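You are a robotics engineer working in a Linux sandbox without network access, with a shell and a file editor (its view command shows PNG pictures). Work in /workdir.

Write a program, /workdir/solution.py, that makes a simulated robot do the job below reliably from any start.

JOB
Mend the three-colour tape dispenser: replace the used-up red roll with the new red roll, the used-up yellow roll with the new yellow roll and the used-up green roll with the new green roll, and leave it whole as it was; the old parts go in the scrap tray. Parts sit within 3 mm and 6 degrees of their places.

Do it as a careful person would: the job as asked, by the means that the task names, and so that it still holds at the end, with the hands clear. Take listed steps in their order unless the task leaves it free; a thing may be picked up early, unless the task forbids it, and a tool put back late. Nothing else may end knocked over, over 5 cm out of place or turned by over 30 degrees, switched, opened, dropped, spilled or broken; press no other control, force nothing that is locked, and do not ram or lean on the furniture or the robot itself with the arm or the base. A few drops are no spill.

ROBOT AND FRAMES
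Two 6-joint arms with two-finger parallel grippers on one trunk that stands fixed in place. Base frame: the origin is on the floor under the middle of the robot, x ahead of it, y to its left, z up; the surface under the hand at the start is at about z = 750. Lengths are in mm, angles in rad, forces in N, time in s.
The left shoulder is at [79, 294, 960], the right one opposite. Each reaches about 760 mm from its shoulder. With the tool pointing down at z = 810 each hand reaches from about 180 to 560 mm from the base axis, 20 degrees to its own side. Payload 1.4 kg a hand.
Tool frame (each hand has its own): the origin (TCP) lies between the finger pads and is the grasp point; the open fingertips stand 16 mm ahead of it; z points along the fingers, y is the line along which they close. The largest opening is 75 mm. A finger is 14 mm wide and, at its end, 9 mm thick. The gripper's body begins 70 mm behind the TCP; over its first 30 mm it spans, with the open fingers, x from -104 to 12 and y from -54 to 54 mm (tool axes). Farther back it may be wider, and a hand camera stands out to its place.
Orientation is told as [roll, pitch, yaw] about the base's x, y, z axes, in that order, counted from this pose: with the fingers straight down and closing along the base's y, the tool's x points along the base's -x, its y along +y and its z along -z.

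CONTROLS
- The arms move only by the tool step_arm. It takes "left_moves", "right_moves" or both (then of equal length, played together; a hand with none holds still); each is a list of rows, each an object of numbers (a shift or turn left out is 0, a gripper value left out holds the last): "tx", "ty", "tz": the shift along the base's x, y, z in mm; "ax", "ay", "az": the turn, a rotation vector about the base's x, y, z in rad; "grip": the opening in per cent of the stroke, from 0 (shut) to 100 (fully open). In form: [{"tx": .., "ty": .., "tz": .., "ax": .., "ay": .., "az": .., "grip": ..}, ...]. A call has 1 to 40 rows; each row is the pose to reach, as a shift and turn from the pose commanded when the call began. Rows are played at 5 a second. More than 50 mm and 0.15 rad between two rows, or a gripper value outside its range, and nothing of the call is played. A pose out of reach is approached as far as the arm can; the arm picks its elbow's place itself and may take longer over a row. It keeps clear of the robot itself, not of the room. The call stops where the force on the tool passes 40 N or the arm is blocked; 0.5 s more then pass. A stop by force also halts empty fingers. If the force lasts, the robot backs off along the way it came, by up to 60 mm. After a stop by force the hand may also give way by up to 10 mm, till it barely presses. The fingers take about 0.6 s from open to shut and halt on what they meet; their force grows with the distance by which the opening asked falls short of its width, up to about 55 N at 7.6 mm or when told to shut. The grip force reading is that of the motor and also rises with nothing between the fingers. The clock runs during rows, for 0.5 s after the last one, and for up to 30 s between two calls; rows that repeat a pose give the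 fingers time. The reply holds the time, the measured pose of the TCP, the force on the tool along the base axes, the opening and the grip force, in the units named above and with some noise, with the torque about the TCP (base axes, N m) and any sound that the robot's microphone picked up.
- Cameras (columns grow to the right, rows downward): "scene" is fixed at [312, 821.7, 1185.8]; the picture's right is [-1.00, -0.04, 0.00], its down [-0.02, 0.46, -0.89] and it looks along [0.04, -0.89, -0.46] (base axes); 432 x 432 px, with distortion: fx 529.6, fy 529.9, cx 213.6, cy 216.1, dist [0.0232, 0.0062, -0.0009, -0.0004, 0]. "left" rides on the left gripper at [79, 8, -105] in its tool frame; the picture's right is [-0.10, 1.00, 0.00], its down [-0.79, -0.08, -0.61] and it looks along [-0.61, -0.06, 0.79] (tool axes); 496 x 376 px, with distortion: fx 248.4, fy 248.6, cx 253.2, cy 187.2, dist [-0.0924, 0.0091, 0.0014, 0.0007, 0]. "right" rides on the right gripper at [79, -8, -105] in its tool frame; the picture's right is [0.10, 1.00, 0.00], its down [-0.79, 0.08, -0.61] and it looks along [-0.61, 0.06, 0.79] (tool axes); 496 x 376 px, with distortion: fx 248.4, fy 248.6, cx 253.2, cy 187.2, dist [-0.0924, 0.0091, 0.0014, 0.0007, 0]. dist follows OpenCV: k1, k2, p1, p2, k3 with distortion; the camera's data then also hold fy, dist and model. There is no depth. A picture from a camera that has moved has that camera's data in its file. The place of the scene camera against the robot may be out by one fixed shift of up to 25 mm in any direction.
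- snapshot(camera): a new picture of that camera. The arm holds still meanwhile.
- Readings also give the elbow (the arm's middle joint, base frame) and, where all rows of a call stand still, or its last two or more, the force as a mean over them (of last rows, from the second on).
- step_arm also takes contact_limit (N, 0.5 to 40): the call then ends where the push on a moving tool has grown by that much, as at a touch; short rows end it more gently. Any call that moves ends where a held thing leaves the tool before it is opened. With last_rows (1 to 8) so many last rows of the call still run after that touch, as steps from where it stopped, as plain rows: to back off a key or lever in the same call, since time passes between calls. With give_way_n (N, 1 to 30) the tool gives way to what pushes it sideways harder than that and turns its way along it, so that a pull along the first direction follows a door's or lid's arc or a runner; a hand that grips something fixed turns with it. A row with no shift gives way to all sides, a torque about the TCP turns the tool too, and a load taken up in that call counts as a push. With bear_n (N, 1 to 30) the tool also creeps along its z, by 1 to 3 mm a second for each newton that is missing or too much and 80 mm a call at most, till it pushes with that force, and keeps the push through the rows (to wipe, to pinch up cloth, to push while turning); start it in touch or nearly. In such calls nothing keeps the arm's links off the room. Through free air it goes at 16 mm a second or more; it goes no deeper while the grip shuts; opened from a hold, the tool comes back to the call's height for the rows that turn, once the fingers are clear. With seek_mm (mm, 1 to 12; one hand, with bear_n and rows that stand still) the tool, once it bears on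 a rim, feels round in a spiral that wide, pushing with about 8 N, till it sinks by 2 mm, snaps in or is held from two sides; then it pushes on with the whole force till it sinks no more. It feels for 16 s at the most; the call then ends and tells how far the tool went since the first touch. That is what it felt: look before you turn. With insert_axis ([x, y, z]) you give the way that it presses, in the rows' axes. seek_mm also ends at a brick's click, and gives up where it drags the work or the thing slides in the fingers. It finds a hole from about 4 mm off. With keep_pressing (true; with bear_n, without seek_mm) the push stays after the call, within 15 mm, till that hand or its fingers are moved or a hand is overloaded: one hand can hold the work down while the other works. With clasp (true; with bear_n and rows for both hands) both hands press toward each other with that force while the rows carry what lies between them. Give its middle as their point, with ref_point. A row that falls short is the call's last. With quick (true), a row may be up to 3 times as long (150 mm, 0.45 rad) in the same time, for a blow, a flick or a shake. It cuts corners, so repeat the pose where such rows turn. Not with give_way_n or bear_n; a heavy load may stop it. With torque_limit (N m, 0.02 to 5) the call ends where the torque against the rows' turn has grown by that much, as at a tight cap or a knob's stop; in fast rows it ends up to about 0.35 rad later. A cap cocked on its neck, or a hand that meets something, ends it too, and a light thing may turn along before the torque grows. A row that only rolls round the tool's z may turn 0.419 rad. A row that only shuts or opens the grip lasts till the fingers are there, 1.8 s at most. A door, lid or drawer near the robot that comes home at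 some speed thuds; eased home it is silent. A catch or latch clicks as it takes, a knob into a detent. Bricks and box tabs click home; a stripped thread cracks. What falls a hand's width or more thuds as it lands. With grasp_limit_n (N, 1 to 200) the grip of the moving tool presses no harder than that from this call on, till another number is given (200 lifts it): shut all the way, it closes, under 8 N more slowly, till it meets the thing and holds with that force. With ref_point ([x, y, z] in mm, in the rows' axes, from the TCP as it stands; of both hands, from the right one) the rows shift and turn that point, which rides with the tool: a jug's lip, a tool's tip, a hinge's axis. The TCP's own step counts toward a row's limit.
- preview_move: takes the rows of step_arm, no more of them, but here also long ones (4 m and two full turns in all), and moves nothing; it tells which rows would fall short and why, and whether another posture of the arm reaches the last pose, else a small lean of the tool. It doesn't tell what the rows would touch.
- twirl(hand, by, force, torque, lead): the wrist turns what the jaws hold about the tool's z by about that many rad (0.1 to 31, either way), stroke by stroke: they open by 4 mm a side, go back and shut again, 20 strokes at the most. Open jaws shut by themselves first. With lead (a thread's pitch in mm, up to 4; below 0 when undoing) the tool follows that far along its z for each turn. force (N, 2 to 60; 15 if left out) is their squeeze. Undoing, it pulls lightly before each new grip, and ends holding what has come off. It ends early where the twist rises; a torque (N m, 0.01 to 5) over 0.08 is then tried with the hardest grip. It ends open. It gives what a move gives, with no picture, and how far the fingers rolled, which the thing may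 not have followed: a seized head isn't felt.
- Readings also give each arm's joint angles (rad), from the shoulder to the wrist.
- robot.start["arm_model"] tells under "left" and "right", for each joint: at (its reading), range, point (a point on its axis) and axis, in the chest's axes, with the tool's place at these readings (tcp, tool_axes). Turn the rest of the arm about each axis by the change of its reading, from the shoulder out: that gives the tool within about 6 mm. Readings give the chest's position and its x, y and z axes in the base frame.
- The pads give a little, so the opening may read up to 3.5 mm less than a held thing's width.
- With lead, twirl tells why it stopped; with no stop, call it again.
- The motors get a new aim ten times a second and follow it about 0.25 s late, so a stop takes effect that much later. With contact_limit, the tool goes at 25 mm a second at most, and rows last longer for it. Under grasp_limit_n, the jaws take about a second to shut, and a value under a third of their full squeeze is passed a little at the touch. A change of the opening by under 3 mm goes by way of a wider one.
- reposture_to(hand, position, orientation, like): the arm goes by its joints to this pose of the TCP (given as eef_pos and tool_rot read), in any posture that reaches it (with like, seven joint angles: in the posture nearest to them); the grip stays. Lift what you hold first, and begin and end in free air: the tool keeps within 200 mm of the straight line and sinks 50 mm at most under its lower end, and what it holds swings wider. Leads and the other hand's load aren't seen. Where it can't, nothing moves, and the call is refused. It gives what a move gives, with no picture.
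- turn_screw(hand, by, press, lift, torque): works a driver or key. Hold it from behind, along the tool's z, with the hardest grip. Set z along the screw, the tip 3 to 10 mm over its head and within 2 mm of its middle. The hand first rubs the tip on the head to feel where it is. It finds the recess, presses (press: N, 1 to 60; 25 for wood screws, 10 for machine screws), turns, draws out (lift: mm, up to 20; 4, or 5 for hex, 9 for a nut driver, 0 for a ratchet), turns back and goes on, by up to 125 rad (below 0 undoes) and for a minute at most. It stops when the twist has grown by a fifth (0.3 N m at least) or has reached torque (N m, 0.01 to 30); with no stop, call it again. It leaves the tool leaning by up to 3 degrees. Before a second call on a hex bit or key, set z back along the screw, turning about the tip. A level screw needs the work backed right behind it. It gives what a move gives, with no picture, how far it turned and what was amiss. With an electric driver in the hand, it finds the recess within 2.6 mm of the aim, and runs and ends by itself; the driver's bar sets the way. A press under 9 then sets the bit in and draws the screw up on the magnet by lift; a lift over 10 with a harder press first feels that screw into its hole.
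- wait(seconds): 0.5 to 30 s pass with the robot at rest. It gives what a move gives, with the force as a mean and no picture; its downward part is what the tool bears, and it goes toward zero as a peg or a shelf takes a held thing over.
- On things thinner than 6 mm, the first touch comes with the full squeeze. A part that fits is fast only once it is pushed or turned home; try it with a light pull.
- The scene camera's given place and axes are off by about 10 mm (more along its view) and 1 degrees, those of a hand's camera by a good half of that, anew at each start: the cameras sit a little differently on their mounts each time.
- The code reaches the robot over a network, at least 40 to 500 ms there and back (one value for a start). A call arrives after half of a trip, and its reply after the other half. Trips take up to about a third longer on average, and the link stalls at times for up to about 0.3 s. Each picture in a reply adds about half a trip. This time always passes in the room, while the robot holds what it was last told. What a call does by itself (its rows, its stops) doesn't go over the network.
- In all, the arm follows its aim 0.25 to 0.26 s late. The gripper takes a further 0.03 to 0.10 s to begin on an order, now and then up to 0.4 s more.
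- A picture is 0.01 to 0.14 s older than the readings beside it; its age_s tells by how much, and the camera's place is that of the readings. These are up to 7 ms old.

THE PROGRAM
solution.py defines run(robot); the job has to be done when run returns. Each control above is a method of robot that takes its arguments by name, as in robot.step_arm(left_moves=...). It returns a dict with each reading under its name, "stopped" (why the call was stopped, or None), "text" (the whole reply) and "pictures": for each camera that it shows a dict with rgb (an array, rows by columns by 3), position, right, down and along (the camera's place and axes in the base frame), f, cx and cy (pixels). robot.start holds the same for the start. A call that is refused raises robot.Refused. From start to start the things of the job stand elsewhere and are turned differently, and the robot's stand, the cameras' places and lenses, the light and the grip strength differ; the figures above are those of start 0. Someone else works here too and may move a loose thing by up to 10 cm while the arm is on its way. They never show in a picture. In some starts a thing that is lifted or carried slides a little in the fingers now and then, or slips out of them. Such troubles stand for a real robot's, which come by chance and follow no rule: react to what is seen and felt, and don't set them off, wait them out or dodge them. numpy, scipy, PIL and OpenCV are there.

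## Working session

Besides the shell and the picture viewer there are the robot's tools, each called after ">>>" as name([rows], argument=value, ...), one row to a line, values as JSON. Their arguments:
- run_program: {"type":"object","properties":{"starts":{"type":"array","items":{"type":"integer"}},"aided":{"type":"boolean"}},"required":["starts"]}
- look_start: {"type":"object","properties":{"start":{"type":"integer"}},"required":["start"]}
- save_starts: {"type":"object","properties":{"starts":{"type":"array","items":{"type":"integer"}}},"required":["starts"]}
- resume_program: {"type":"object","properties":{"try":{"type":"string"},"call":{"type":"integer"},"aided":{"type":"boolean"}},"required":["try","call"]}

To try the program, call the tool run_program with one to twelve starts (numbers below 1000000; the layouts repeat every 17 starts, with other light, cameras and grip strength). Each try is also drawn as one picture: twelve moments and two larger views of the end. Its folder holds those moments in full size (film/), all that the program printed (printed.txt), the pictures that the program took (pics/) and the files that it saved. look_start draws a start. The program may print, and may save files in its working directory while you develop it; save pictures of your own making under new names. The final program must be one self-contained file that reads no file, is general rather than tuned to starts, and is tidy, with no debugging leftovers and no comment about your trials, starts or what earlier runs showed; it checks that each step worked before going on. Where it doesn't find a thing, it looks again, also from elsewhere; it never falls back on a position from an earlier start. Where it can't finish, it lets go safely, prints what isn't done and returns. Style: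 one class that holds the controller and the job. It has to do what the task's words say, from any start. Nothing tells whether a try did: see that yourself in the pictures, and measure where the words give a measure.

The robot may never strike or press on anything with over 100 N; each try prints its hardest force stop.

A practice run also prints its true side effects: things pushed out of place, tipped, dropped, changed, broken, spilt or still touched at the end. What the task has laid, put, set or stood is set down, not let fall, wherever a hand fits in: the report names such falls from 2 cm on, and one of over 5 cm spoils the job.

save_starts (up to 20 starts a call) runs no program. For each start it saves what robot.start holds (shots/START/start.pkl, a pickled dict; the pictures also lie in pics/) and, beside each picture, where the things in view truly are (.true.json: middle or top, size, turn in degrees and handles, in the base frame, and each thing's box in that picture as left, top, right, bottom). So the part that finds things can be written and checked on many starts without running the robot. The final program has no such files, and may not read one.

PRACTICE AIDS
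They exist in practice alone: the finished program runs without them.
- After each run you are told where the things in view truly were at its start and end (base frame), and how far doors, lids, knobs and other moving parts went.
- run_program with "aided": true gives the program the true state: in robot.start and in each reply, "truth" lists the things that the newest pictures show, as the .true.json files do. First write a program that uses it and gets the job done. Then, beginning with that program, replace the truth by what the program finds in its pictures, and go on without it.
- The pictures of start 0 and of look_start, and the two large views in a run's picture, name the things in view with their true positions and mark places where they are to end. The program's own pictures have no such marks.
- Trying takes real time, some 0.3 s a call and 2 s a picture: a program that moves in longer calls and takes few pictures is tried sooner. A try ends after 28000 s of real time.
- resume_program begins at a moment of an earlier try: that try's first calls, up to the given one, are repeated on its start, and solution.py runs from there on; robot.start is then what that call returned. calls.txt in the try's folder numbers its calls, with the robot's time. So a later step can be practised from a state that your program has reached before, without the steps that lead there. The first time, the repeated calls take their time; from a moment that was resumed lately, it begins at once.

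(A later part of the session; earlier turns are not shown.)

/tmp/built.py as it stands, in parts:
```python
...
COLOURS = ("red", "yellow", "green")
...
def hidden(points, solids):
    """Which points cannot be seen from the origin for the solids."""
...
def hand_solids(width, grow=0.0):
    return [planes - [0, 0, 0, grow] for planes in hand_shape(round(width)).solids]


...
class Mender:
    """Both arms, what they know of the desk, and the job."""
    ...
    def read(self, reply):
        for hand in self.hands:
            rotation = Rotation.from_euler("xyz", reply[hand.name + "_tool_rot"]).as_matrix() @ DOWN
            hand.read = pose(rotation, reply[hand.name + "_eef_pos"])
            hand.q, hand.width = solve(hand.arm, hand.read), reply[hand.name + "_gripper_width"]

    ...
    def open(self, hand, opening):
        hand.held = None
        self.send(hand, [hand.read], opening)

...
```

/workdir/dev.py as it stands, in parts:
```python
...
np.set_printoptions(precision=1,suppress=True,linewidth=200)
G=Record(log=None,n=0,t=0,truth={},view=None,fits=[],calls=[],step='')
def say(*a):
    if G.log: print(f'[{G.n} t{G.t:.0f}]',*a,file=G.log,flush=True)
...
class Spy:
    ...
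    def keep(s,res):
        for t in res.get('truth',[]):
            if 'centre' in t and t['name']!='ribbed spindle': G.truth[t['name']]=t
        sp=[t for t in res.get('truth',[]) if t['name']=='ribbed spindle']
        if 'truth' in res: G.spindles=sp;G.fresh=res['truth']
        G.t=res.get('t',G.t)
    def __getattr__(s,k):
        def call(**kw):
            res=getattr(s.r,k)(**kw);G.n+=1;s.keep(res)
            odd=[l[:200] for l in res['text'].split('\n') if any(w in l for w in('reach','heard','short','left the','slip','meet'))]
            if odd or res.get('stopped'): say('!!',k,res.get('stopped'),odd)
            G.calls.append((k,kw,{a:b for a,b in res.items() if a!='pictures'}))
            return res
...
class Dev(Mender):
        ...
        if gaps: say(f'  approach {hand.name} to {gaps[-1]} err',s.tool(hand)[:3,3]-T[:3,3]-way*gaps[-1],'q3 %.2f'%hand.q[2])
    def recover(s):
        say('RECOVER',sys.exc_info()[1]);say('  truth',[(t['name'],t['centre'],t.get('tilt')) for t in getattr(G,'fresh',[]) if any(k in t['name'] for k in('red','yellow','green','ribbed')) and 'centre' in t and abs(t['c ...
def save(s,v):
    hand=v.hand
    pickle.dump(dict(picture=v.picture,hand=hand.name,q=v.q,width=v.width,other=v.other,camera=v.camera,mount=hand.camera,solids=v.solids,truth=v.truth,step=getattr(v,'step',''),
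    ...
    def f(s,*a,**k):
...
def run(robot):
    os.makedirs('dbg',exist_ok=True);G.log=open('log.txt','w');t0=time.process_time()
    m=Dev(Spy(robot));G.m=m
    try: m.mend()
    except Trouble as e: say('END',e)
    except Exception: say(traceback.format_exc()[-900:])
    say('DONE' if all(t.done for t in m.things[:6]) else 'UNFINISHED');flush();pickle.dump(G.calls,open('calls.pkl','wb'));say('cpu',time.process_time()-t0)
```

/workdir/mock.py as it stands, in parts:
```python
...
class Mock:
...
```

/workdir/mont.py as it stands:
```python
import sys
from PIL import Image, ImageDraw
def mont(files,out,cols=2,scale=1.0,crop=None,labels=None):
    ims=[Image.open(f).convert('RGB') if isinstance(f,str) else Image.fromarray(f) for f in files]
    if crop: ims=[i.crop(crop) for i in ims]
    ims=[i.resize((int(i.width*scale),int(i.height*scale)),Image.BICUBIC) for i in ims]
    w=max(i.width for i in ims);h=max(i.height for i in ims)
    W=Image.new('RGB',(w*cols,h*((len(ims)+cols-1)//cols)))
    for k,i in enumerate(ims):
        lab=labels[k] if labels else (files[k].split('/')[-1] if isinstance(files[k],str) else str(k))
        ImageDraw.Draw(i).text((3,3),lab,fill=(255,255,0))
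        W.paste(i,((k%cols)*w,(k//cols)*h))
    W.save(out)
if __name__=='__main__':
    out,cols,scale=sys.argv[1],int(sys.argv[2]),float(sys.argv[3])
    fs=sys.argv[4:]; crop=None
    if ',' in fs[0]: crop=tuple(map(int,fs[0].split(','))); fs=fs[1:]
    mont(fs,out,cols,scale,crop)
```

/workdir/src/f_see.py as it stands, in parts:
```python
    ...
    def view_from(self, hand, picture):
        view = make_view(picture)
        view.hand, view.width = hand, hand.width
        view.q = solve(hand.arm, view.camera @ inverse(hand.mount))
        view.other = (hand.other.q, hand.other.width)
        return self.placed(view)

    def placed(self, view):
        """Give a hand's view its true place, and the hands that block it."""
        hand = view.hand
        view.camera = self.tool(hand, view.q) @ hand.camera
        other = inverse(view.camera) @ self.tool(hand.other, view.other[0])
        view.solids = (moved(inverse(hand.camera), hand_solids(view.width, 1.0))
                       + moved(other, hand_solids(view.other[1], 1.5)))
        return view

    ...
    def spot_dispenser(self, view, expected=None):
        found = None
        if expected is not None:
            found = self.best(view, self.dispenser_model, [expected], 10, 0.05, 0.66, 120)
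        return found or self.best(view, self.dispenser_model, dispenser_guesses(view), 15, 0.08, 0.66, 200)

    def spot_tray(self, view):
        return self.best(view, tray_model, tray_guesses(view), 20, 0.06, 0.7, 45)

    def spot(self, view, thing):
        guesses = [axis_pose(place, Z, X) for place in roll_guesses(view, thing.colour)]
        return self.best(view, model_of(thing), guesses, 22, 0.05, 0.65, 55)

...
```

>>> run_program(starts=[0,4], aided=true)

```text
start 0: the program ran to its end; ended at 2989 s after 1639 calls; force stops 0; side effects: none; picture: runs/021_start0/film.png
truly, at the start (base frame, mm): three-colour tape dispenser middle [370.0, 90.0, 778.0], turned -143.0 degrees; ribbed spindle middle [427.0, 105.0, 795.0], turned -147.0 degrees; ribbed spindle middle [384.0, 72.0, 795.0], turned -147.0 degrees; ribbed spindle middle [341.0, 40.0, 795.0], turned -147.0 degrees; red roll middle [572.0, -43.0, 759.0], turned -55.0 degrees; yellow roll middle [265.0, -298.0, 759.0], turned 68.0 degrees; green roll middle [370.0, -93.0, 759.0], turned 177.0 degrees; used-up red roll middle [427.0, 105.0, 795.0], turned 38.0 degrees; used-up yellow roll middle [384.0, 72.0, 795.0], turned 38.0 degrees; used-up green roll middle [341.0, 40.0, 795.0], turned 38.0 degrees; scrap top [471.0, 338.0, 754.0], turned -86.0 degrees; scrap tray middle [471.0, 338.0, 762.0], turned -86.0 degrees; supply tray middle [471.0, -228.0, 756.0], turned -95.0 degrees; tape spindle middle [622.0, 37.0, 787.0], turned 90.0 degrees; empty tape core middle [622.0, 34.0, 787.0], turned 100.0 degrees; tape dispenser middle [612.0, 37.0, 776.0], turned -90.0 degrees
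truly, at the end (base frame, mm): three-colour tape dispenser middle [370.0, 90.0, 778.0], turned -143.0 degrees; ribbed spindle middle [427.0, 105.0, 795.0], turned -147.0 degrees; ribbed spindle middle [384.0, 72.0, 795.0], turned -147.0 degrees; ribbed spindle middle [341.0, 40.0, 795.0], turned -147.0 degrees; red roll middle [572.0, -43.0, 759.0], turned -55.0 degrees; yellow roll middle [265.0, -298.0, 759.0], turned 68.0 degrees; green roll middle [370.0, -93.0, 759.0], turned 177.0 degrees; used-up red roll middle [427.0, 105.0, 795.0], turned 38.0 degrees; used-up yellow roll middle [384.0, 72.0, 795.0], turned 38.0 degrees; used-up green roll middle [341.0, 40.0, 795.0], turned 38.0 degrees; scrap top [471.0, 338.0, 754.0], turned -86.0 degrees; scrap tray middle [471.0, 338.0, 762.0], turned -86.0 degrees; supply tray middle [471.0, -228.0, 756.0], turned -95.0 degrees; stapler arm middle [331.0, -700.0, 791.0], turned to -0.0 degrees (shut 0.0, open 9.0); stapler middle [330.0, -700.0, 766.0], turned -20.0 degrees; front right aerial middle [670.0, 403.0, 820.0], turned to -16.2 degrees (shut 0.0, open -75.0)
truly, parts that move: front right aerial turns from 0 (shut) to -75 (open) degrees: -16.2 at the start, -16.2 to -16.2 on the way, -16.2 at the end; tape end slides from 0 (shut) to 90 (open) mm: 0 at the start, 0 to 0 on the way, 0 at the end; stapler arm turns from 0 (shut) to 9 (open) degrees: -0 at the start, -0 to -0 on the way, -0 at the end; router power button slides from 0 (shut) to 2 (open) mm: -0 at the start, -0 to -0 on the way, -0 at the end
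the new red roll is nowhere to be seen
the new red roll is nowhere to be seen
the new red roll is nowhere to be seen
the new red roll is nowhere to be seen
the new red roll is nowhere to be seen
the new red roll is nowhere to be seen
the new red roll is nowhere to be seen
the new yellow roll is nowhere to be seen
the new yellow roll is nowhere to be seen
the new yellow roll is nowhere to be seen
the new yellow roll is nowhere to be seen
the new yellow roll is nowhere to be seen
the new yellow roll is nowhere to be seen
the new yellow roll is nowhere to be seen
the new green roll is nowhere to be seen
the new green roll is nowhere to be seen
the new green roll is nowhere to be seen
the new green roll is nowhere to be seen
the new green roll is nowhere to be seen
the new green roll is nowhere to be seen
the new green roll is nowhere to be seen
Not done: the used-up red roll is not in the scrap tray.
Not done: the used-up yellow roll is not in the scrap tray.
Not done: the used-up green roll is not in the scrap tray.
Not done: the new red roll is not in its bay.
Not done: the new yellow roll is not in its bay.
Not done: the new green roll is not in its bay.

start 4: the program ran to its end; ended at 187 s after 98 calls; force stops 0; side effects: none; picture: runs/021_start4/film.png
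truly, at the start (base frame, mm): three-colour tape dispenser middle [434.0, 32.0, 778.0], turned -83.0 degrees; ribbed spindle middle [450.0, 88.0, 795.0], turned -87.0 degrees; ribbed spindle middle [457.0, 35.0, 795.0], turned -87.0 degrees; ribbed spindle middle [464.0, -19.0, 795.0], turned -87.0 degrees; red roll middle [499.0, -121.0, 759.0], turned -4.0 degrees; yellow roll middle [331.0, -157.0, 759.0], turned -103.0 degrees; green roll middle [377.0, -328.0, 759.0], turned -12.0 degrees; used-up red roll middle [450.0, 88.0, 795.0], turned 98.0 degrees; used-up yellow roll middle [457.0, 35.0, 795.0], turned 98.0 degrees; used-up green roll middle [464.0, -19.0, 795.0], turned 98.0 degrees; scrap top [367.0, 261.0, 754.0], turned -108.0 degrees; supply tray middle [395.0, -240.0, 756.0], turned -90.0 degrees; scrap tray middle [367.0, 261.0, 762.0], turned -108.0 degrees; clear tape roll middle [601.0, -172.0, 756.0], turned -90.0 degrees; empty tape core middle [622.0, -17.0, 787.0], turned 100.0 degrees; tape spindle middle [622.0, -13.0, 787.0], turned 90.0 degrees
truly, at the end (base frame, mm): three-colour tape dispenser middle [434.0, 32.0, 778.0], turned -83.0 degrees; ribbed spindle middle [450.0, 88.0, 795.0], turned -87.0 degrees; ribbed spindle middle [457.0, 35.0, 795.0], turned -87.0 degrees; ribbed spindle middle [464.0, -19.0, 795.0], turned -87.0 degrees; red roll middle [499.0, -121.0, 759.0], turned -4.0 degrees; yellow roll middle [331.0, -157.0, 759.0], turned -103.0 degrees; green roll middle [377.0, -328.0, 759.0], turned -12.0 degrees; used-up red roll middle [450.0, 88.0, 795.0], turned 98.0 degrees; used-up yellow roll middle [457.0, 35.0, 795.0], turned 98.0 degrees; used-up green roll middle [464.0, -19.0, 795.0], turned 98.0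 degrees; scrap top [367.0, 261.0, 754.0], turned -108.0 degrees; scrap tray middle [367.0, 261.0, 762.0], turned -108.0 degrees; supply tray middle [395.0, -240.0, 756.0], turned -90.0 degrees; front right aerial middle [670.0, 353.0, 820.0], turned to -16.2 degrees (shut 0.0, open -75.0); network plug middle [676.0, 429.0, 779.0], turned -99.0 degrees; router power button middle [701.0, 494.0, 779.0], slid to -0.0 (shut 0.0, open 2.0)
truly, parts that move: front right aerial turns from 0 (shut) to -75 (open) degrees: -16.2 at the start, -16.2 to -16.2 on the way, -16.2 at the end; tape end slides from 0 (shut) to 90 (open) mm: 0 at the start, 0 to 0 on the way, 0 at the end; stapler arm turns from 0 (shut) to 9 (open) degrees: -0 at the start, -0 to -0 on the way, -0 at the end; right aerial turns from 0 (shut) to -75 (open) degrees: -5.1 at the start, -5.1 to -5.1 on the way, -5.1 at the end; router power button slides from 0 (shut) to 2 (open) mm: -0 at the start, -0 to -0 on the way, -0 at the end
the dispenser is nowhere to be seen
Not done: the used-up red roll is not in the scrap tray.
Not done: the used-up yellow roll is not in the scrap tray.
Not done: the used-up green roll is not in the scrap tray.
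Not done: the new red roll is not in its bay.
Not done: the new yellow roll is not in its bay.
Not done: the new green roll is not in its bay.
```

```bash
cd /workdir; head -40 runs/021_start0/log.txt | cut -c1-200; echo; head -30 runs/021_start4/log.txt | cut -c1-200; ls runs/021_start4/dbg | head -20
```

```text
[0 t0] == survey
[1 t6]   settle left 0 calls err [ 0.3 -0.5  0.5] 0.4deg True
[2 t10]   settle right 0 calls err [ 0.5 -1.4  0.9] 0.7deg True
[4 t13]   settle right 0 calls err [-0.4  1.8 -3. ] 0.7deg True
[6 t16]   settle right 0 calls err [ 0.5 -0.4  2. ] 0.6deg True
[8 t18]   settle right 0 calls err [ 0.1 -0.3 -0. ] 0.7deg True
[10 t22]   settle right 0 calls err [ 0.1  0.  -2.1] 0.9deg True
[12 t30]   settle left 0 calls err [-1.   1.3  0.9] 0.2deg True
[14 t32]   settle left 0 calls err [ 0.6  0.9 -0.8] 0.4deg True
[17 t38]   settle left 0 calls err [-0.7 -0.4 -0.8] 0.2deg True
[19 t42]   settle left 0 calls err [ 2.3 -0.1  0.1] 0.8deg True
[21 t45]   settle left 0 calls err [-1.9 -2.3  0.9] 0.4deg True
[22 t45] cam left [  76.6    5.3 -107.2] terms [0.0, 0.0, 0.0, 0.0, 0.0, 0.0, 0.0, 0.0, 0.0, 0.0, 0.0, 0.0, 0.0, 0.0, 0.0, 0.0, 0.0, 0.0]
[22 t45] cam right [  79.3   -9.1 -110.5] terms [0.0, 0.0, 0.0, 0.0, 0.0, 0.0, 0.0, 0.0, 0.0, 0.0, 0.0, 0.0, 0.0, 0.0, 0.0, 0.0, 0.0, 0.0]
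[22 t45] dispenser [363.6  68.5 791.1] ax[80 59  1] [384.  72. 795.] tray False [471. 338. 762.]
[22 t45] red False [572. -43. 759.]
[22 t45] yellow False [ 265. -298.  759.]
[22 t45] green False [370. -93. 759.]
[22 t45] == draw_spindle red
[22 t45] == search new red roll
[23 t60]   settle left 0 calls err [-0.8  1.9  1.2] 0.4deg True
[25 t63]   settle left 0 calls err [ 1.6 -0.1 -0.1] 0.2deg True
[27 t66]   settle left 0 calls err [ 0.4  0.3 -3.3] 0.8deg True
[29 t69]   settle left 0 calls err [ 1.  -0.4 -0.9] 0.4deg True
[31 t72]   settle left 0 calls err [0.9 1.  1.4] 0.4deg True
[33 t76]   settle left 0 calls err [-1.3  0.4 -0.9] 0.3deg True
[35 t79]   settle left 0 calls err [ 1.1 -1.6  1.2] 0.5deg True
[37 t82]   settle left 0 calls err [ 1.5 -0.3 -1.8] 0.6deg True
[38 t85]   settle right 0 calls err [-3.   0.8  2. ] 0.7deg True
[40 t88]   settle right 0 calls err [ 2.  -0.3 -1. ] 0.4deg True
[42 t91]   settle right 0 calls err [-1.3  0.2  1.7] 0.2deg True
[44 t95]   settle right 0 calls err [ 2.8 -1.1 -0.9] 0.6deg True
[45 t96]   settle left 0 calls err [-2.3  0.1 -0.4] 0.3deg True
[47 t99]   settle left 0 calls err [ 1.9 -0.1  0.6] 0.1deg True
[49 t102]   settle left 0 calls err [-2.5 -0.8 -0.8] 0.3deg True
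[51 t104]   settle left 0 calls err [ 0.7 -0.8 -2.1] 0.3deg True
[52 t106]   settle right 0 calls err [-4.5  0.7 -1. ] 0.6deg True
[54 t108]   settle right 0 calls err [4.4 0.2 0.7] 0.3deg True
[56 t111]   settle right 0 calls err [-3.4  0.7 -0.9] 0.2deg True
[58 t114]   settle right 0 calls err [ 3.2  0.6 -1.5] 0.3deg True

[0 t0] == survey
[1 t4]   settle left 0 calls err [0.4 1.8 0.1] 0.2deg True
[2 t6]   settle right 0 calls err [-0.9 -0.4  0.9] 0.2deg True
[6 t11]   settle right 0 calls err [ 3.3 -1.3 -2.7] 0.2deg True
[8 t15]   settle right 0 calls err [-1.  -1.8  0.5] 0.6deg True
[9 t19]   settle left 0 calls err [-0.6 -0.4  2.2] 0.4deg True
[11 t22]   settle left 0 calls err [ 0.6 -1.6 -4.8] 0.5deg True
[12 t25]   settle right 0 calls err [-1.1  1.2  1.9] 0.4deg True
[14 t28]   settle right 0 calls err [ 1.1  0.3 -2.4] 0.6deg True
[15 t30]   settle left 0 calls err [0.2 0.4 2.5] 0.3deg True
[17 t34]   settle left 0 calls err [ 1.8  1.  -0.9] 0.6deg True
[18 t36]   settle right 0 calls err [-0.  -1.   2.3] 0.7deg True
[20 t39]   settle right 0 calls err [-0.7 -0.2 -0.9] 0.4deg True
[21 t41]   settle left 0 calls err [-0.9  0.6  0.8] 0.6deg True
[23 t44]   settle left 0 calls err [-1.2 -1.7 -0.4] 0.6deg True
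[24 t47]   settle right 0 calls err [-1.  -1.6  3. ] 0.2deg True
[26 t51]   settle right 0 calls err [ 3.7 -0.6 -2.9] 0.7deg True
[27 t54]   settle left 0 calls err [0.8 0.8 2.8] 0.3deg True
[29 t57]   settle left 0 calls err [ 1.3 -0.1 -2.4] 0.8deg True
[30 t59]   settle right 0 calls err [-3.2 -0.3  1.2] 0.6deg True
[32 t62]   settle right 0 calls err [ 3.8  2.2 -0.9] 0.3deg True
[33 t63]   settle left 0 calls err [-3.7  0.7 -0.1] 0.5deg True
[35 t66]   settle left 0 calls err [ 3.4 -1.  -1. ] 0.4deg True
[36 t67]   settle right 0 calls err [-1.2  1.1  0.3] 0.5deg True
[38 t70]   settle right 0 calls err [-2.8 -1.1 -1.4] 0.6deg True
[39 t71]   settle left 0 calls err [-0.   0.6  1.7] 0.4deg True
[41 t74]   settle left 0 calls err [-1.8 -0.7 -0.5] 0.6deg True
[42 t76]   settle right 0 calls err [2.4 0.2 4.3] 0.6deg True
[44 t78]   settle right 0 calls err [ 0.8  1.4 -6. ] 0.9deg True
[45 t80]   settle left 0 calls err [0.6 1.1 3.9] 0.4deg True
000_l.jpg
000_l.pkl
000_r.jpg
000_r.pkl
003_r.jpg
003_r.pkl
005_r.jpg
005_r.pkl
007_r.jpg
007_r.pkl
010_l.jpg
010_l.pkl
013_r.jpg
013_r.pkl
016_l.jpg
016_l.pkl
049_r.jpg
049_r.pkl
051_r.jpg
051_r.pkl
```

```bash
cd /workdir; python3 - <<'E'
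from mock import *
m=Mender(Mock(0));v=m.view_from(m.right,m.robot.start['pictures']['right'])
print([bool(hidden(np.array([[0,-50,300.]]),[s])[0]) for s in v.solids])
E
python3 - <<'E'
p='/workdir/src/f_see.py';s=open(p).read()
s=s.replace("hand_solids(view.width, 1.0))","hand_solids(view.width, 1.0)[:3])")
open(p,'w').write(s)
p='/workdir/dev.py';s=open(p).read()
s=s.replace("            res=getattr(s.r,k)(**kw);G.n+=1;s.keep(res)\n","            if G.n>=BUDGET: raise KeyboardInterrupt('budget')\n            res=getattr(s.r,k)(**kw);G.n+=1;s.keep(res)\n")
s=s.replace("G=Record(log=None","BUDGET=420;MAXREC=5\nG=Record(rec=0,log=None")
s=s.replace("    def recover(s):\n","    def recover(s):\n        G.rec+=1\n        if G.rec>MAXREC: say('RECOVER',sys.exc_info()[1]);raise KeyboardInterrupt('too many recoveries')\n")
s=s.replace("    except Exception: say(","    except KeyboardInterrupt as e: say('ABORT',e)\n    except Exception: say(")
open(p,'w').write(s)
E
python3 - <<'E'
import sys;sys.path.insert(0,'/workdir')
from mock import *
for s in range(17):
    m=Mender(Mock(s));o=[]
    for h in m.hands:
        v=m.view_from(h,m.robot.start['pictures'][h.name]);f=m.spot_dispenser(v);o.append(f and round(f.score,2));t=m.spot_tray(v);o.append(t and 'T');o+=[c[0] for c in COLOURS if m.spot(v,m.rolls[c])]
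    print(s,o)
E
```

```text
[False, False, False, False, True, False, False, False, False, False]
0 [np.float64(0.97), 'T', 'g', np.float64(0.76), 'T', 'y', 'g']
1 [np.float64(1.0), 'T', 'r', 'y', np.float64(0.99), None, 'r', 'y', 'g']
2 [np.float64(0.76), 'T', 'r', np.float64(0.97), 'T', 'r', 'y', 'g']
3 [np.float64(0.99), 'T', 'r', np.float64(0.99), 'T', 'r', 'g']
4 [np.float64(0.97), 'T', np.float64(0.85), None, 'r', 'y', 'g']
5 [np.float64(0.96), 'T', 'g', np.float64(0.72), None, 'r', 'y', 'g']
6 [np.float64(1.0), 'T', 'y', 'g', np.float64(0.99), None, 'y', 'g']
7 [np.float64(1.0), 'T', 'r', 'y', 'g', np.float64(0.9), 'T', 'r', 'y', 'g']
8 [np.float64(1.0), 'T', 'r', 'y', np.float64(0.99), 'T', 'r', 'y']
9 [np.float64(0.98), 'T', 'r', 'y', None, None, 'r', 'y']
10 [np.float64(0.91), None, np.float64(0.99), None, 'r', 'g']
11 [np.float64(0.91), 'T', 'g', np.float64(0.98), None, 'r', 'y', 'g']
12 [np.float64(0.99), 'T', 'r', 'y', np.float64(0.81), None, 'r', 'y', 'g']
13 [np.float64(0.93), 'T', np.float64(0.9), 'T', 'y', 'g']
14 [None, 'T', 'r', 'g', np.float64(0.88), None, 'r', 'y', 'g']
15 [np.float64(0.97), 'T', 'r', 'y', 'g', np.float64(0.99), 'T', 'r', 'y', 'g']
16 [np.float64(1.0), 'T', 'r', 'g', None, None, 'r', 'y', 'g']
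```

>>> run_program(starts=[4], aided=true)

```text
start 4: the program ran to its end; ended at 571 s after 346 calls; force stops 0; side effects: none; picture: runs/022_start4/film.png
truly, at the start (base frame, mm): three-colour tape dispenser middle [434.0, 32.0, 778.0], turned -83.0 degrees; ribbed spindle middle [450.0, 88.0, 795.0], turned -87.0 degrees; ribbed spindle middle [457.0, 35.0, 795.0], turned -87.0 degrees; ribbed spindle middle [464.0, -19.0, 795.0], turned -87.0 degrees; red roll middle [499.0, -121.0, 759.0], turned -4.0 degrees; yellow roll middle [331.0, -157.0, 759.0], turned -103.0 degrees; green roll middle [377.0, -328.0, 759.0], turned -12.0 degrees; used-up red roll middle [450.0, 88.0, 795.0], turned 98.0 degrees; used-up yellow roll middle [457.0, 35.0, 795.0], turned 98.0 degrees; used-up green roll middle [464.0, -19.0, 795.0], turned 98.0 degrees; scrap top [367.0, 261.0, 754.0], turned -108.0 degrees; supply tray middle [395.0, -240.0, 756.0], turned -90.0 degrees; scrap tray middle [367.0, 261.0, 762.0], turned -108.0 degrees; clear tape roll middle [601.0, -172.0, 756.0], turned -90.0 degrees; empty tape core middle [622.0, -17.0, 787.0], turned 100.0 degrees; tape spindle middle [622.0, -13.0, 787.0], turned 90.0 degrees
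truly, at the end (base frame, mm): three-colour tape dispenser middle [434.0, 32.0, 778.0], turned -83.0 degrees; ribbed spindle middle [378.0, -486.0, 774.0], turned -87.0 degrees; ribbed spindle middle [456.0, 35.0, 795.0], turned 7.0 degrees; ribbed spindle middle [375.0, -328.0, 774.0], turned -97.0 degrees; red roll middle [377.0, -487.0, 759.0], turned -49.0 degrees; yellow roll middle [456.0, 35.0, 795.0], turned 7.0 degrees; green roll middle [374.0, -327.0, 759.0], turned -8.0 degrees; used-up red roll middle [410.0, 214.0, 771.0], turned 72.0 degrees; used-up yellow roll middle [353.0, 263.0, 771.0], turned 72.0 degrees; used-up green roll middle [424.0, 267.0, 771.0], turned 71.0 degrees; scrap top [367.0, 261.0, 754.0], turned -108.0 degrees; supply tray middle [391.0, -236.0, 756.0], turned -90.0 degrees; scrap tray middle [367.0, 261.0, 762.0], turned -108.0 degrees; clear tape roll middle [601.0, -172.0, 756.0], turned -90.0 degrees; tape dispenser middle [612.0, -13.0, 776.0], turned -90.0 degrees; empty tape core middle [622.0, -17.0, 787.0], turned 100.0 degrees
truly, parts that move: front right aerial turns from 0 (shut) to -75 (open) degrees: -16.2 at the start, -16.2 to -16.2 on the way, -16.2 at the end; stapler arm turns from 0 (shut) to 9 (open) degrees: -0 at the start, -0 to -0 on the way, -0 at the end; right aerial turns from 0 (shut) to -75 (open) degrees: -5.1 at the start, -5.1 to -5.1 on the way, -5.1 at the end; tape end slides from 0 (shut) to 90 (open) mm: 0 at the start, 0 to 0 on the way, 0 at the end; wi-fi button slides from 0 (shut) to 2 (open) mm: -0 at the start, -0 to -0 on the way, -0 at the end
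the left hand does not see the new red roll
the left hand does not see the new red roll
the left hand does not see the new red roll
the left hand does not see the new red roll
something keeps the right hand from the new yellow roll
the right arm stopped: stopped in row 6 (right hand): the held thing left the tool; the commanded pose is now the measured one
```

```bash
cd /workdir; ./L 22 1 150
```

```text
[0 t0] == survey
[26 t61] dispenser [460.4  45.6 795. ] ax[-15  99   0] [457.  35. 795.] tray [366.8 267.7 747.9] ax[-96  29   1] [367. 261. 762.]
[26 t61] red [ 505.7 -109.2  748.2] [ 499. -121.  759.]
[26 t61] yellow [ 343.9 -152.2  757. ] [ 331. -157.  759.]
[26 t61] green [ 394.5 -321.7  754.9] [ 377. -328.  759.]
[26 t61] == draw_spindle red
[26 t61] == pick left used-up red roll
[32 t100]   approach left to 0 err [-1.   0.3  0.1] q3 1.59
[33 t101]   shut left for 34.0 w 33.2 True other moved 
[35 t103]   held used-up red roll 0.80/93 [-1.8 -0.4 10.7] ax[ 94  -1 -35] was [ 1.3 -0.   8.2] ax[ 92   0 -39] w 33.2
[35 t103]   meeting ('[330. 110. 905.] ax[  0 -50  87]', 'room 5.9 grip', '[ 8.6  0.  24.3] ax[-62   0 -79]', 'q', array([0.2, 0.4, 2. , 1. , 0.9, 1.5]), array([1. , 0.4,
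[35 t103] == meet left
[38 t111]   held used-up red roll 0.82/94 [-1.8 -0.4 10.7] ax[ 94  -1 -35] was [-1.8 -0.4 10.7] ax[ 94   0 -35] w 33.2
[40 t116]   measure v40 0.88/84 [330.4 109.8 909.2] ax[  4 -53  85] off [ 1.4 -1.   3. ] 2.4deg
[42 t119]   approach right to 26 err [ 0.5 -0.4 -0.3] q3 1.64
[43 t119]   measure v43 0.85/76 [330.3 110.1 909.9] ax[  5 -52  85] off [-0.   0.3  0.7] 0.6deg
[47 t124]   approach right to 0 err [ 0.8 -0.6  0.3] q3 1.63
[48 t126]   shut right for 30.0 w 32.5 False other moved [-0.   0.1 -0. ]
[53 t130]   settle right 4 calls err [-0.7  0.9  0.1] 0.3deg True
[54 t132]   shut right for 30.0 w 28.7 True other moved [0.1 0.1 0.1]
[55 t132]   shut right for 30.0 w 28.4 True other moved [0.1 0.1 0.1]
[57 t137] !! step_arm None ['heard: pop']
[58 t137]   held used-up red roll 0.80/98 [-2.  -0.3 11. ] ax[ 93   1 -35] was [-1.8 -0.4 10.7] ax[ 94   0 -35] w 33.2
[58 t137] == scrap red
[63 t151]   held used-up red roll 0.72/89 [ 0.3 -0.1  8.7] ax[ 93  -1 -37] was [-2.  -0.3 11. ] ax[ 93   0 -35] w 33.2
[63 t151]   measure v63 0.86/44 [366.6 268.4 748.4] ax[-96  28   1] off [-0.2  0.7  0.6] 0.4deg
[63 t151] == put_down left
[67 t156]   approach left to 1 err [-0.  -0.4  0.2] q3 2.17
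[70 t159]   measure v70 0.90/142 [409.3 225.1 771. ] ax[-96  27   2] off [ 0.1 -3.7  0.8] 1.4deg
[70 t159] == thread red
[73 t167]   held spindle of the red roll 0.75/43 [ 8.6 -0.1 30.4] ax[-53   1 -85] was [ 9.3 -0.  27.5] ax[-61   0 -79] w 28.4
[73 t167]   measure v73 0.94/178 [ 508.4 -108.5  758.6] ax[ -1   0 100] off [ 2.7  0.8 10.4] 0.8deg
[75 t170]   approach right to 29 err [-0.4 -0.7 -0.2] q3 1.72
[76 t170]   held spindle of the red roll 0.81/47 [ 7.8 -0.1 31.5] ax[-53   1 -85] was [ 8.6 -0.1 30.4] ax[-53   0 -85] w 28.4
[76 t170]   measure v76 0.94/147 [ 507.9 -108.4  758.4] ax[ -1   0 100] off [-0.5  0.  -0.2] 0.5deg
[83 t177]   approach right to 1 err [-0.2 -0.4 -1.4] q3 1.76
[85 t180] == seat red
[85 t180] == pick right new red roll
[87 t181]   measure v87 0.94/145 [ 505.1 -109.5  757.9] ax[ -1   2 100] off [-2.7 -1.1 -0.5] 1.5deg
[91 t187]   approach right to 0 err [1.1 0.5 1.9] q3 1.57
[94 t189]   settle right 3 calls err [1.1 0.7 0. ] 0.6deg True
[95 t191]   shut right for 54.0 w 52.0 True other moved 
[97 t193]   held new red roll 0.73/99 [-1.2  0.1  9.5] ax[-38  -1 -92] was [-0.1 -0.  12. ] ax[-42   0 -91] w 52.0
[97 t193] == hand_over right
[97 t193]   meeting ('[330. 110. 905.] ax[-35 -35  87]', 'room 6.6 grip', '[0.9 0.  8.6] ax[ 92   0 -39]', 'q', array([1.1, 0.4, 1.8, 0.4, 2.1, 1.3]), array([0.1, 0.2, 2.
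[97 t193] == meet right
[99 t197]   held new red roll 0.69/93 [-1.4 -0.3  9.8] ax[-38  -1 -92] was [-1.2  0.1  9.5] ax[-38   0 -92] w 52.0
[101 t202]   measure v101 1.00/29 [330.3 105.8 902.1] ax[-35 -34  87] off [-1.6 -1.8 -3.4] 0.3deg
[103 t206]   approach left to 26 err [0.7 0.5 0.4] q3 2.11
[104 t206]   measure v104 0.00/0 [330.3 105.8 902.1] ax[-35 -34  87] off [ 0.  0. -0.] 0.0deg
[104 t206] RECOVER the left hand does not see the new red roll
[104 t206]   truth [('ribbed spindle', [328.0, 100.0, 904.0], 151), ('red roll', [329.0, 101.0, 903.0], 29), ('yellow roll', [331.0, -157.0, 759.0], 0), ('green roll', [3
[108 t212]   holds [(None, 74.9), ('new red roll', 52.0)]
[108 t212] == seat red
[108 t212] == hand_over right
[108 t212]   meeting ('[333.8 107.6 905.3] ax[-35 -34  87]', 'room 6.6 grip', '[0.9 0.  8.6] ax[ 92   0 -39]', 'q', array([1.1, 0.4, 1.8, 0.4, 2.1, 1.3]), array([0.1, 0.2
[108 t212] == meet right
[110 t214]   measure v110 0.97/30 [330.5 106.2 902.7] ax[-35 -34  87] off [-3.3 -1.4 -2.6] 0.2deg
[112 t217]   approach left to 26 err [ 1.  -0.3  0.1] q3 2.11
[113 t217]   measure v113 0.00/0 [330.5 106.2 902.7] ax[-35 -34  87] off [ 0.  0. -0.] 0.0deg
[113 t217] RECOVER the left hand does not see the new red roll
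[113 t217]   truth [('ribbed spindle', [328.0, 100.0, 904.0], 151), ('red roll', [328.0, 101.0, 903.0], 28), ('yellow roll', [331.0, -157.0, 759.0], 0), ('green roll', [3
[117 t224]   holds [(None, 74.8), ('new red roll', 52.0)]
[117 t224] == seat red
[117 t224] == hand_over right
[117 t224]   meeting ('[334.1 107.3 905.5] ax[-35 -34  87]', 'room 6.6 grip', '[0.9 0.  8.6] ax[ 92   0 -39]', 'q', array([1.1, 0.4, 1.8, 0.4, 2.1, 1.3]), array([0.1, 0.2
[117 t224] == meet right
[119 t226]   measure v119 0.97/30 [331.  105.7 901.9] ax[-35 -34  88] off [-3.1 -1.6 -3.6] 0.3deg
[121 t229]   approach left to 26 err [ 0.5  0.1 -0.4] q3 2.11
[122 t229]   measure v122 0.00/0 [331.  105.7 901.9] ax[-35 -34  88] off [ 0.  0. -0.] 0.0deg
[122 t229] RECOVER the left hand does not see the new red roll
[122 t229]   truth [('ribbed spindle', [328.0, 100.0, 904.0], 152), ('red roll', [328.0, 101.0, 903.0], 28), ('yellow roll', [331.0, -157.0, 759.0], 0), ('green roll', [3
[126 t235]   holds [(None, 75.0), ('new red roll', 51.6)]
[126 t235] == seat red
[126 t235] == hand_over right
[126 t235]   meeting ('[334.3 107.1 905.6] ax[-35 -34  87]', 'room 6.6 grip', '[0.9 0.  8.6] ax[ 92   0 -39]', 'q', array([1.1, 0.4, 1.8, 0.4, 2.1, 1.3]), array([0.1, 0.2
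[126 t235] == meet right
[128 t237]   measure v128 0.94/30 [330.9 106.2 902.9] ax[-35 -34  88] off [-3.4 -1.  -2.7] 0.4deg
[130 t240]   approach left to 26 err [ 0.3 -0.3 -1.2] q3 2.11
[131 t240]   measure v131 0.00/0 [330.9 106.2 902.9] ax[-35 -34  88] off [ 0.  0. -0.] 0.0deg
[131 t240] RECOVER the left hand does not see the new red roll
[131 t240]   truth [('ribbed spindle', [328.0, 100.0, 904.0], 152), ('red roll', [328.0, 101.0, 903.0], 28), ('yellow roll', [331.0, -157.0, 759.0], 0), ('green roll', [3
[135 t247]   holds [(None, 74.8), ('new red roll', 51.6)]
[136 t250] == set_aside right
[139 t257]   held new red roll 0.73/98 [-1.4 -0.2  9.8] ax[-38  -1 -92] was [-1.4 -0.3  9.8] ax[-38   0 -92] w 51.6
[139 t257] == put_down right
[143 t263]   approach right to 1 err [ 1.9 -0.9  2.6] q3 2.11
[146 t268] == draw_spindle yellow
[146 t268] == pick left used-up yellow roll
[152 t278]   approach left to 0 err [ 0.4 -0.1  0.4] q3 1.39
[153 t280]   shut left for 34.0 w 33.2 True other moved 
[155 t282]   held used-up yellow roll 0.81/95 [-0.3 -0.4 10.7] ax[ 93  -2 -37] was [ 2.  -0.   8.4] ax[ 92   0 -40] w 33.2
[155 t282]   meeting ('[330.  30. 905.] ax[-25 -43  87]', 'room 6.7 grip', '[ 4.1 -0.  26. ] ax[-29   0 -96]', 'q', array([0.4, 0.5, 1.7, 1. , 0.9, 1.4]), array([0.9, 0.1
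[155 t282] == meet left
[158 t290]   held used-up yellow roll 0.80/94 [-0.2 -0.4 10.7] ax[ 93  -2 -36] was [-0.3 -0.4 10.7] ax[ 93   0 -37] w 33.2
[160 t295]   measure v160 0.80/87 [331.9  29.4 910.3] ax[-23 -45  86] off [-1.  -1.1  1.9] 1.8deg
[162 t298]   approach right to 26 err [-0.1  0.2 -0.3] q3 2.00
[163 t298]   measure v163 0.85/92 [332.3  29.5 910.6] ax[-19 -46  87] off [0.4 0.1 0.3] 2.2deg
[167 t303]   approach right to 0 err [-0.1 -0.4 -0.3] q3 1.99
[168 t304]   shut right for 30.0 w 33.2 False other moved [-0.1 -0.  -0.1]
[173 t309]   settle right 4 calls err [0.3 0.  1.5] 0.2deg True
[174 t310]   shut right for 30.0 w 28.6 True other moved [-0.1  0.1 -0.1]
[175 t311]   shut right for 30.0 w 28.5 True other moved [-0.1  0.1  0. ]
[176 t313] !! step_arm None ['heard: pop']
[178 t316]   held used-up yellow roll 0.74/94 [-0.4 -0.3 11. ] ax[ 93   1 -37] was [-0.2 -0.4 10.7] ax[ 93   0 -36] w 33.2
[178 t316] == scrap yellow
[181 t327]   held used-up yellow roll 0.83/105 [ 1.9 -0.1  8.5] ax[ 92   1 -39] was [-0.4 -0.3 11. ] ax[ 93   0 -37] w 33.2
[181 t327]   measure v181 1.00/78 [378.7 265.2 750.2] ax[-96  29   1] off [12.2 -3.1  1. ] 0.6deg
[181 t327] == put_down left
[185 t332]   approach left to 1 err [-0.4  0.2 -0.1] q3 2.45
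[188 t335]   measure v188 0.88/138 [352.4 269.3 771.7] ax[-96  30   2] off [-1.4 -3.5  0.6] 1.1deg
[188 t335] == thread yellow
[191 t342]   held spindle of the yellow roll 0.96/52 [ 3.4 -0.  32.7] ax[-25   0 -97] was [ 5.2 -0.  28.9] ax[-29   0 -96] w 28.7
[191 t342]   measure v191 0.97/176 [ 341.8 -149.4  758.4] ax[ -1   0 100] off [-2.1  2.8  1.5] 0.7deg
[193 t345]   approach right to 29 err [0.8 1.  1.6] q3 2.13
[194 t345]   held spindle of the yellow roll 0.93/50 [ 2.7  0.  33.5] ax[-26   0 -96] was [ 3.4 -0.  32.7] ax[-25   0 -97] w 28.7
[194 t345]   measure v194 0.97/144 [ 341.5 -148.9  758.4] ax[ -1   0 100] off [-0.3  0.6  0. ] 0.6deg
[201 t352]   approach right to 1 err [-0.1 -0.1  0.1] q3 2.21
[203 t354] == seat yellow
[203 t354] == pick right new yellow roll
[205 t357]   measure v205 0.97/147 [ 339.  -148.5  757.9] ax[ -2   0 100] off [-2.5  0.3 -0.5] 1.3deg
[209 t362]   approach right to 0 err [ 2.5 -2.4  7.2] q3 2.29
[212 t366]   settle right 3 calls err [ 3.4 -1.7  0.9] 1.2deg False
[212 t366] RECOVER something keeps the right hand from the new yellow roll
[212 t366]   truth [('ribbed spindle', [378.0, -486.0, 774.0], 175), ('ribbed spindle', [327.0, -156.0, 774.0], 176), ('red roll', [377.0, -487.0, 759.0], 0), ('yellow ro
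[217 t372]   holds [(None, 59.2), (None, 74.9)]
[217 t372] == seat yellow
[217 t372] == pick right new yellow roll
[219 t376]   measure v219 0.65/100 [ 337.2 -144.2  757.4] ax[ -4   0 100] off [-1.8  4.4 -0.5] 2.5deg
[223 t381]   approach right to 0 err [1.1 0.7 0.4] q3 2.23
[226 t384]   settle right 3 calls err [0.5 1.1 0.6] 0.5deg True
[227 t386]   shut right for 54.0 w 51.9 True other moved 
[229 t388]   held new yellow roll 0.58/84 [0.3 0.1 8.9] ax[-28  -4 -96] was [ 0.4 -0.  12.2] ax[-30   0 -96] w 51.9
[229 t388] == hand_over right
[229 t388]   meeting ('[330. 110. 905.] ax[-25 -43  87]', 'room 6.5 grip', '[-1.   0.   9.3] ax[ 96   0 -28]', 'q', array([1. , 0.4, 1.8, 0.3, 1.8, 1. ]), array([0.1, 0.2
[229 t388] == meet right
[231 t395]   held new yellow roll 0.80/123 [ 2.6  0.  13.4] ax[-31  -1 -95] was [0.3 0.1 8.9] ax[-28   0 -96] w 51.5
[233 t399]   measure v233 1.00/58 [329.4 107.1 894.6] ax[-24 -42  88] off [-1.4 -2.1 -5.4] 1.6deg
[235 t402]   approach left to 26 err [0.7 0.6 0.4] q3 2.16
[236 t402]   measure v236 0.89/32 [331.1 108.1 894.8] ax[-25 -41  88] off [1.7 1.1 0.1] 0.3deg
[240 t407]   approach left to 0 err [ 0.1 -0.3 -0.1] q3 2.21
[241 t408]   shut left for 54.0 w 52.8 True other moved [0.2 0.1 0.1]
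[244 t412]   held new yellow roll 0.66/117 [ 1.  -0.2  6.6] ax[ 98   3 -22] was [-1.   0.   9.2] ax[ 96   0 -27] w 52.8
[244 t412] == push_home new yellow roll
[244 t412]   meeting ('[330.7 108.9 897.6] ax[-25 -46  85]', 'room 10.5 grip', '[ 5.4 -0.  33.7] ax[-29   0 -96]', 'q', array([0.1, 0.3, 2.2, 0.6, 0.7, 1.4]), array([ 0.9
[244 t412] == meet left
[247 t423]   measure v247 0.85/141 [332.8 111.3 898.7] ax[-27 -45  85] off [2.1 2.4 1.1] 0.9deg
[249 t427]   approach right to 26 err [-1.4 -0.5 -3.1] q3 1.76
[250 t427]   measure v250 0.82/137 [332.  111.  898.7] ax[-26 -45  86] off [-0.8 -0.3  0. ] 0.8deg
[254 t432]   approach right to 0 err [-1.2 -1.5  0.2] q3 1.75
```

```bash
cd /workdir; ./L 22 151 100; ./C 22 204 217; python3 mont.py /tmp/m.png 3 0.6 runs/022_start4/dbg/{101_l,104_l,233_l,236_l,191_r,219_r}.jpg
```

```text
[255 t433] !! step_arm None ['heard: snap']
[256 t434]   settle right 2 calls err [-0.5  0.4 -1.4] 0.2deg True
[258 t436]   held new yellow roll 0.76/134 [ 0.  -0.1  6.9] ax[ 96   1 -27] was [ 1.  -0.2  6.6] ax[ 98   0 -22] w 52.8
[258 t436] == seat yellow
[263 t450]   held new yellow roll 0.79/139 [-0.3 -0.1  7.4] ax[ 96   1 -28] was [ 0.  -0.1  6.9] ax[ 96   0 -27] w 52.8
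[265 t453]   approach left to 38 err [ 0.  -0.8  0.5] q3 1.03
[266 t453]   held new yellow roll 0.84/147 [-0.2 -0.1  7.4] ax[ 96   1 -28] was [-0.3 -0.1  7.4] ax[ 96   0 -28] w 52.8
[269 t456]   approach left to 24 err [-0.4  0.2 -0.8] q3 1.05
[273 t460]   approach left to 0 err [ 0.3 -1.5  2.9] q3 1.11
[275 t462]   settle left 2 calls err [ 1.1 -0.1  2.2] 0.3deg True
[278 t464] == inspect new yellow roll
[278 t464]   measure v278 0.79/86 [462.6  45.1 794.9] ax[-16  99  -3] off [-0.4  0.9  0.2] 1.8deg
[279 t469] == draw_spindle green
[279 t469] == pick left used-up green roll
[285 t479]   approach left to 0 err [-1.1  0.  -0.4] q3 1.13
[286 t481]   shut left for 34.0 w 33.2 True other moved 
[288 t483]   held used-up green roll 0.81/92 [-2.  -0.4 10.9] ax[ 93  -2 -37] was [ 1.1 -0.   8.3] ax[ 92   0 -39] w 33.2
[288 t483]   meeting ('[330.  30. 905.] ax[-25 -43  87]', 'room 5.6 grip', '[ 4.1 -0.  26. ] ax[-29   0 -96]', 'q', array([0.4, 0.5, 1.7, 1. , 0.9, 1.4]), array([0.9, 0.1
[288 t483] == meet left
[291 t490]   held used-up green roll 0.82/93 [-2.1 -0.4 11. ] ax[ 93  -1 -36] was [-2.  -0.4 10.9] ax[ 93   0 -37] w 33.2
[293 t494]   measure v293 0.70/75 [330.7  27.6 911.2] ax[-23 -44  86] off [-1.6 -1.5  3.4] 1.7deg
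[295 t498]   approach right to 26 err [1.8 0.8 0.1] q3 2.00
[296 t498]   measure v296 0.83/85 [331.9  28.7 910. ] ax[-20 -47  86] off [ 1.2  1.1 -1.2] 2.2deg
[300 t502]   approach right to 0 err [ 0.2 -1.  -1.6] q3 2.01
[301 t503]   settle right 1 calls err [ 0.5  0.5 -1.1] 0.3deg True
[302 t505]   shut right for 30.0 w 33.1 False other moved [0. 0. 0.]
[307 t510]   settle right 4 calls err [1.2 0.7 2.2] 0.6deg True
[308 t511]   shut right for 30.0 w 28.5 True other moved [0.1 0.1 0.1]
[309 t513]   shut right for 30.0 w 28.5 True other moved [0.1 0.1 0.1]
[310 t515] !! step_arm None ['heard: pop']
[312 t518]   held used-up green roll 0.71/87 [-2.4 -0.3 11.4] ax[ 93   1 -36] was [-2.1 -0.4 11. ] ax[ 93   0 -36] w 33.2
[312 t518] == scrap green
[315 t527]   held used-up green roll 0.72/90 [-0.3 -0.1  9.2] ax[ 93   0 -37] was [-2.4 -0.3 11.4] ax[ 93   0 -36] w 33.2
[315 t527]   measure v315 0.89/49 [367.4 269.4 747.8] ax[-95  30  -2] off [-11.4   4.1  -2.3] 1.3deg
[315 t527] == put_down left
[319 t532]   approach left to 1 err [-0.6 -0.2 -0. ] q3 2.14
[322 t535]   measure v322 0.79/124 [426.  273.7 768.7] ax[-96  30  -1] off [ 1.2 -5.1 -1.2] 0.7deg
[322 t535] == thread green
[325 t542]   held spindle of the green roll 0.93/50 [ 2.6 -0.2 30.7] ax[-24   1 -97] was [ 5.3 -0.  28.9] ax[-29   0 -96] w 28.4
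[325 t542]   measure v325 0.84/161 [ 388.2 -323.1  757.3] ax[  0   1 100] off [-6.3 -1.4  2.4] 0.7deg
[327 t545]   approach right to 29 err [-1.1  0.7  0.3] q3 2.08
[328 t545]   held spindle of the green roll 0.72/39 [ 2.3 -0.2 31.1] ax[-24   1 -97] was [ 2.6 -0.2 30.7] ax[-24   0 -97] w 28.4
[328 t545]   measure v328 0.74/105 [ 388.5 -322.7  758.3] ax[  0   1 100] off [0.3 0.4 1. ] 0.6deg
[335 t553]   approach right to 1 err [-0.4  0.3 -0.4] q3 2.13
[337 t555] == seat green
[337 t555] == pick right new green roll
[339 t560]   measure v339 0.76/116 [ 384.8 -321.9  758.4] ax[ -1   1 100] off [-3.7  0.8  0.1] 0.7deg
[343 t566]   approach right to 0 err [-2.3  1.2 -1.7] q3 2.06
[344 t567]   settle right 1 calls err [ 0.3 -0.8 -0.8] 0.4deg True
[345 t568]   shut right for 54.0 w 52.9 True other moved 
[346 t571] !! step_arm stopped in row 6 (right hand): the held thing left the tool; the commanded pose is now the measured one ['stopped in row 6 (right hand): the held t
[346 t571] RECOVER the right arm stopped: stopped in row 6 (right hand): the held thing left the tool; the commanded pose is now the measured one
[346 t571] ABORT too many recoveries
[346 t571] UNFINISHED
[346 t571] cpu 102.953151874
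204 t357 r1 [  4.6   1.9 -15.7] g91 | L [305.5 394.6 991.5] F[ 1 -1  0] w47.6 R [ 332.1 -160.3  819.2] F[0 0 0] w68.7 
205 snapshot []
206 t359 r4 [ -4.7  -2.3 -27.9] gNone | L [305.5 394.6 991.5] F[0 0 0] w47.6 R [ 328.  -162.9  791.6] F[0 1 1] w68.7 
207 t360 r2 [ -1.4   0.9 -12.3] gNone | L [305.5 394.6 991.5] F[ 0  0 -1] w47.6 R [ 327.6 -161.5  779.2] F[0 0 0] w68.7 
208 t361 r2 [-1.3 -0.7 -8. ] gNone | L [305.5 394.6 991.5] F[0 0 0] w47.6 R [ 326.9 -162.2  774.4] F[-2  0  4] w68.7 
209 t362 r3 [-0.8 -0.1 -9.3] gNone | L [305.5 394.6 991.5] F[0 0 0] w47.6 R [ 328.8 -164.6  772.3] F[-2 -1  9] w68.7 
210 t364 r3 [-2.7  2.3 -7.2] gNone | L [305.5 394.6 991.5] F[0 1 0] w47.6 R [ 330.5 -165.5  766. ] F[-4 -1 13] w68.7 
211 t365 r2 [-4.4  3.2 -0.9] gNone | L [305.5 394.6 991.5] F[-1  1  0] w47.6 R [ 329.8 -164.8  766.1] F[-4 -2 13] w68.8 
212 t366 r2 [-3.7  2.5 -1. ] gNone | L [305.5 394.6 991.5] F[ 2  0 -1] w47.6 R [ 329.5 -164.   766. ] F[-2 -1 16] w68.8 
213 t367 l3 [0. 0. 0.] gNone | L [305.5 394.6 991.5] F[0 0 0] w47.6 R [ 329.6 -164.   766.1] F[-2 -1 16] w68.8 
214 t368 r3 [0. 0. 0.] gNone | L [305.5 394.6 991.5] F[0 1 0] w47.6 R [ 329.7 -163.9  766.1] F[-2 -1 14] w68.8 
215 t369 l1 [0. 0. 0.] g79 | L [305.4 394.9 991.5] F[ 0  0 -1] w59.2 R [ 329.8 -163.9  766.1] F[-1 -1 14] w68.8 
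216 t370 r1 [0. 0. 0.] g100 | L [305.4 394.9 991.5] F[ 0  0 -1] w59.2 R [ 329.8 -162.5  766.2] F[-2  0 15] w74.9 
217 t372 r6 [ 1.6  0.9 50.7] gNone | L [305.4 394.9 991.5] F[1 0 0] w59.2 R [ 314.1 -157.4  799.5] F[-1  0 -2] w74.9 
```

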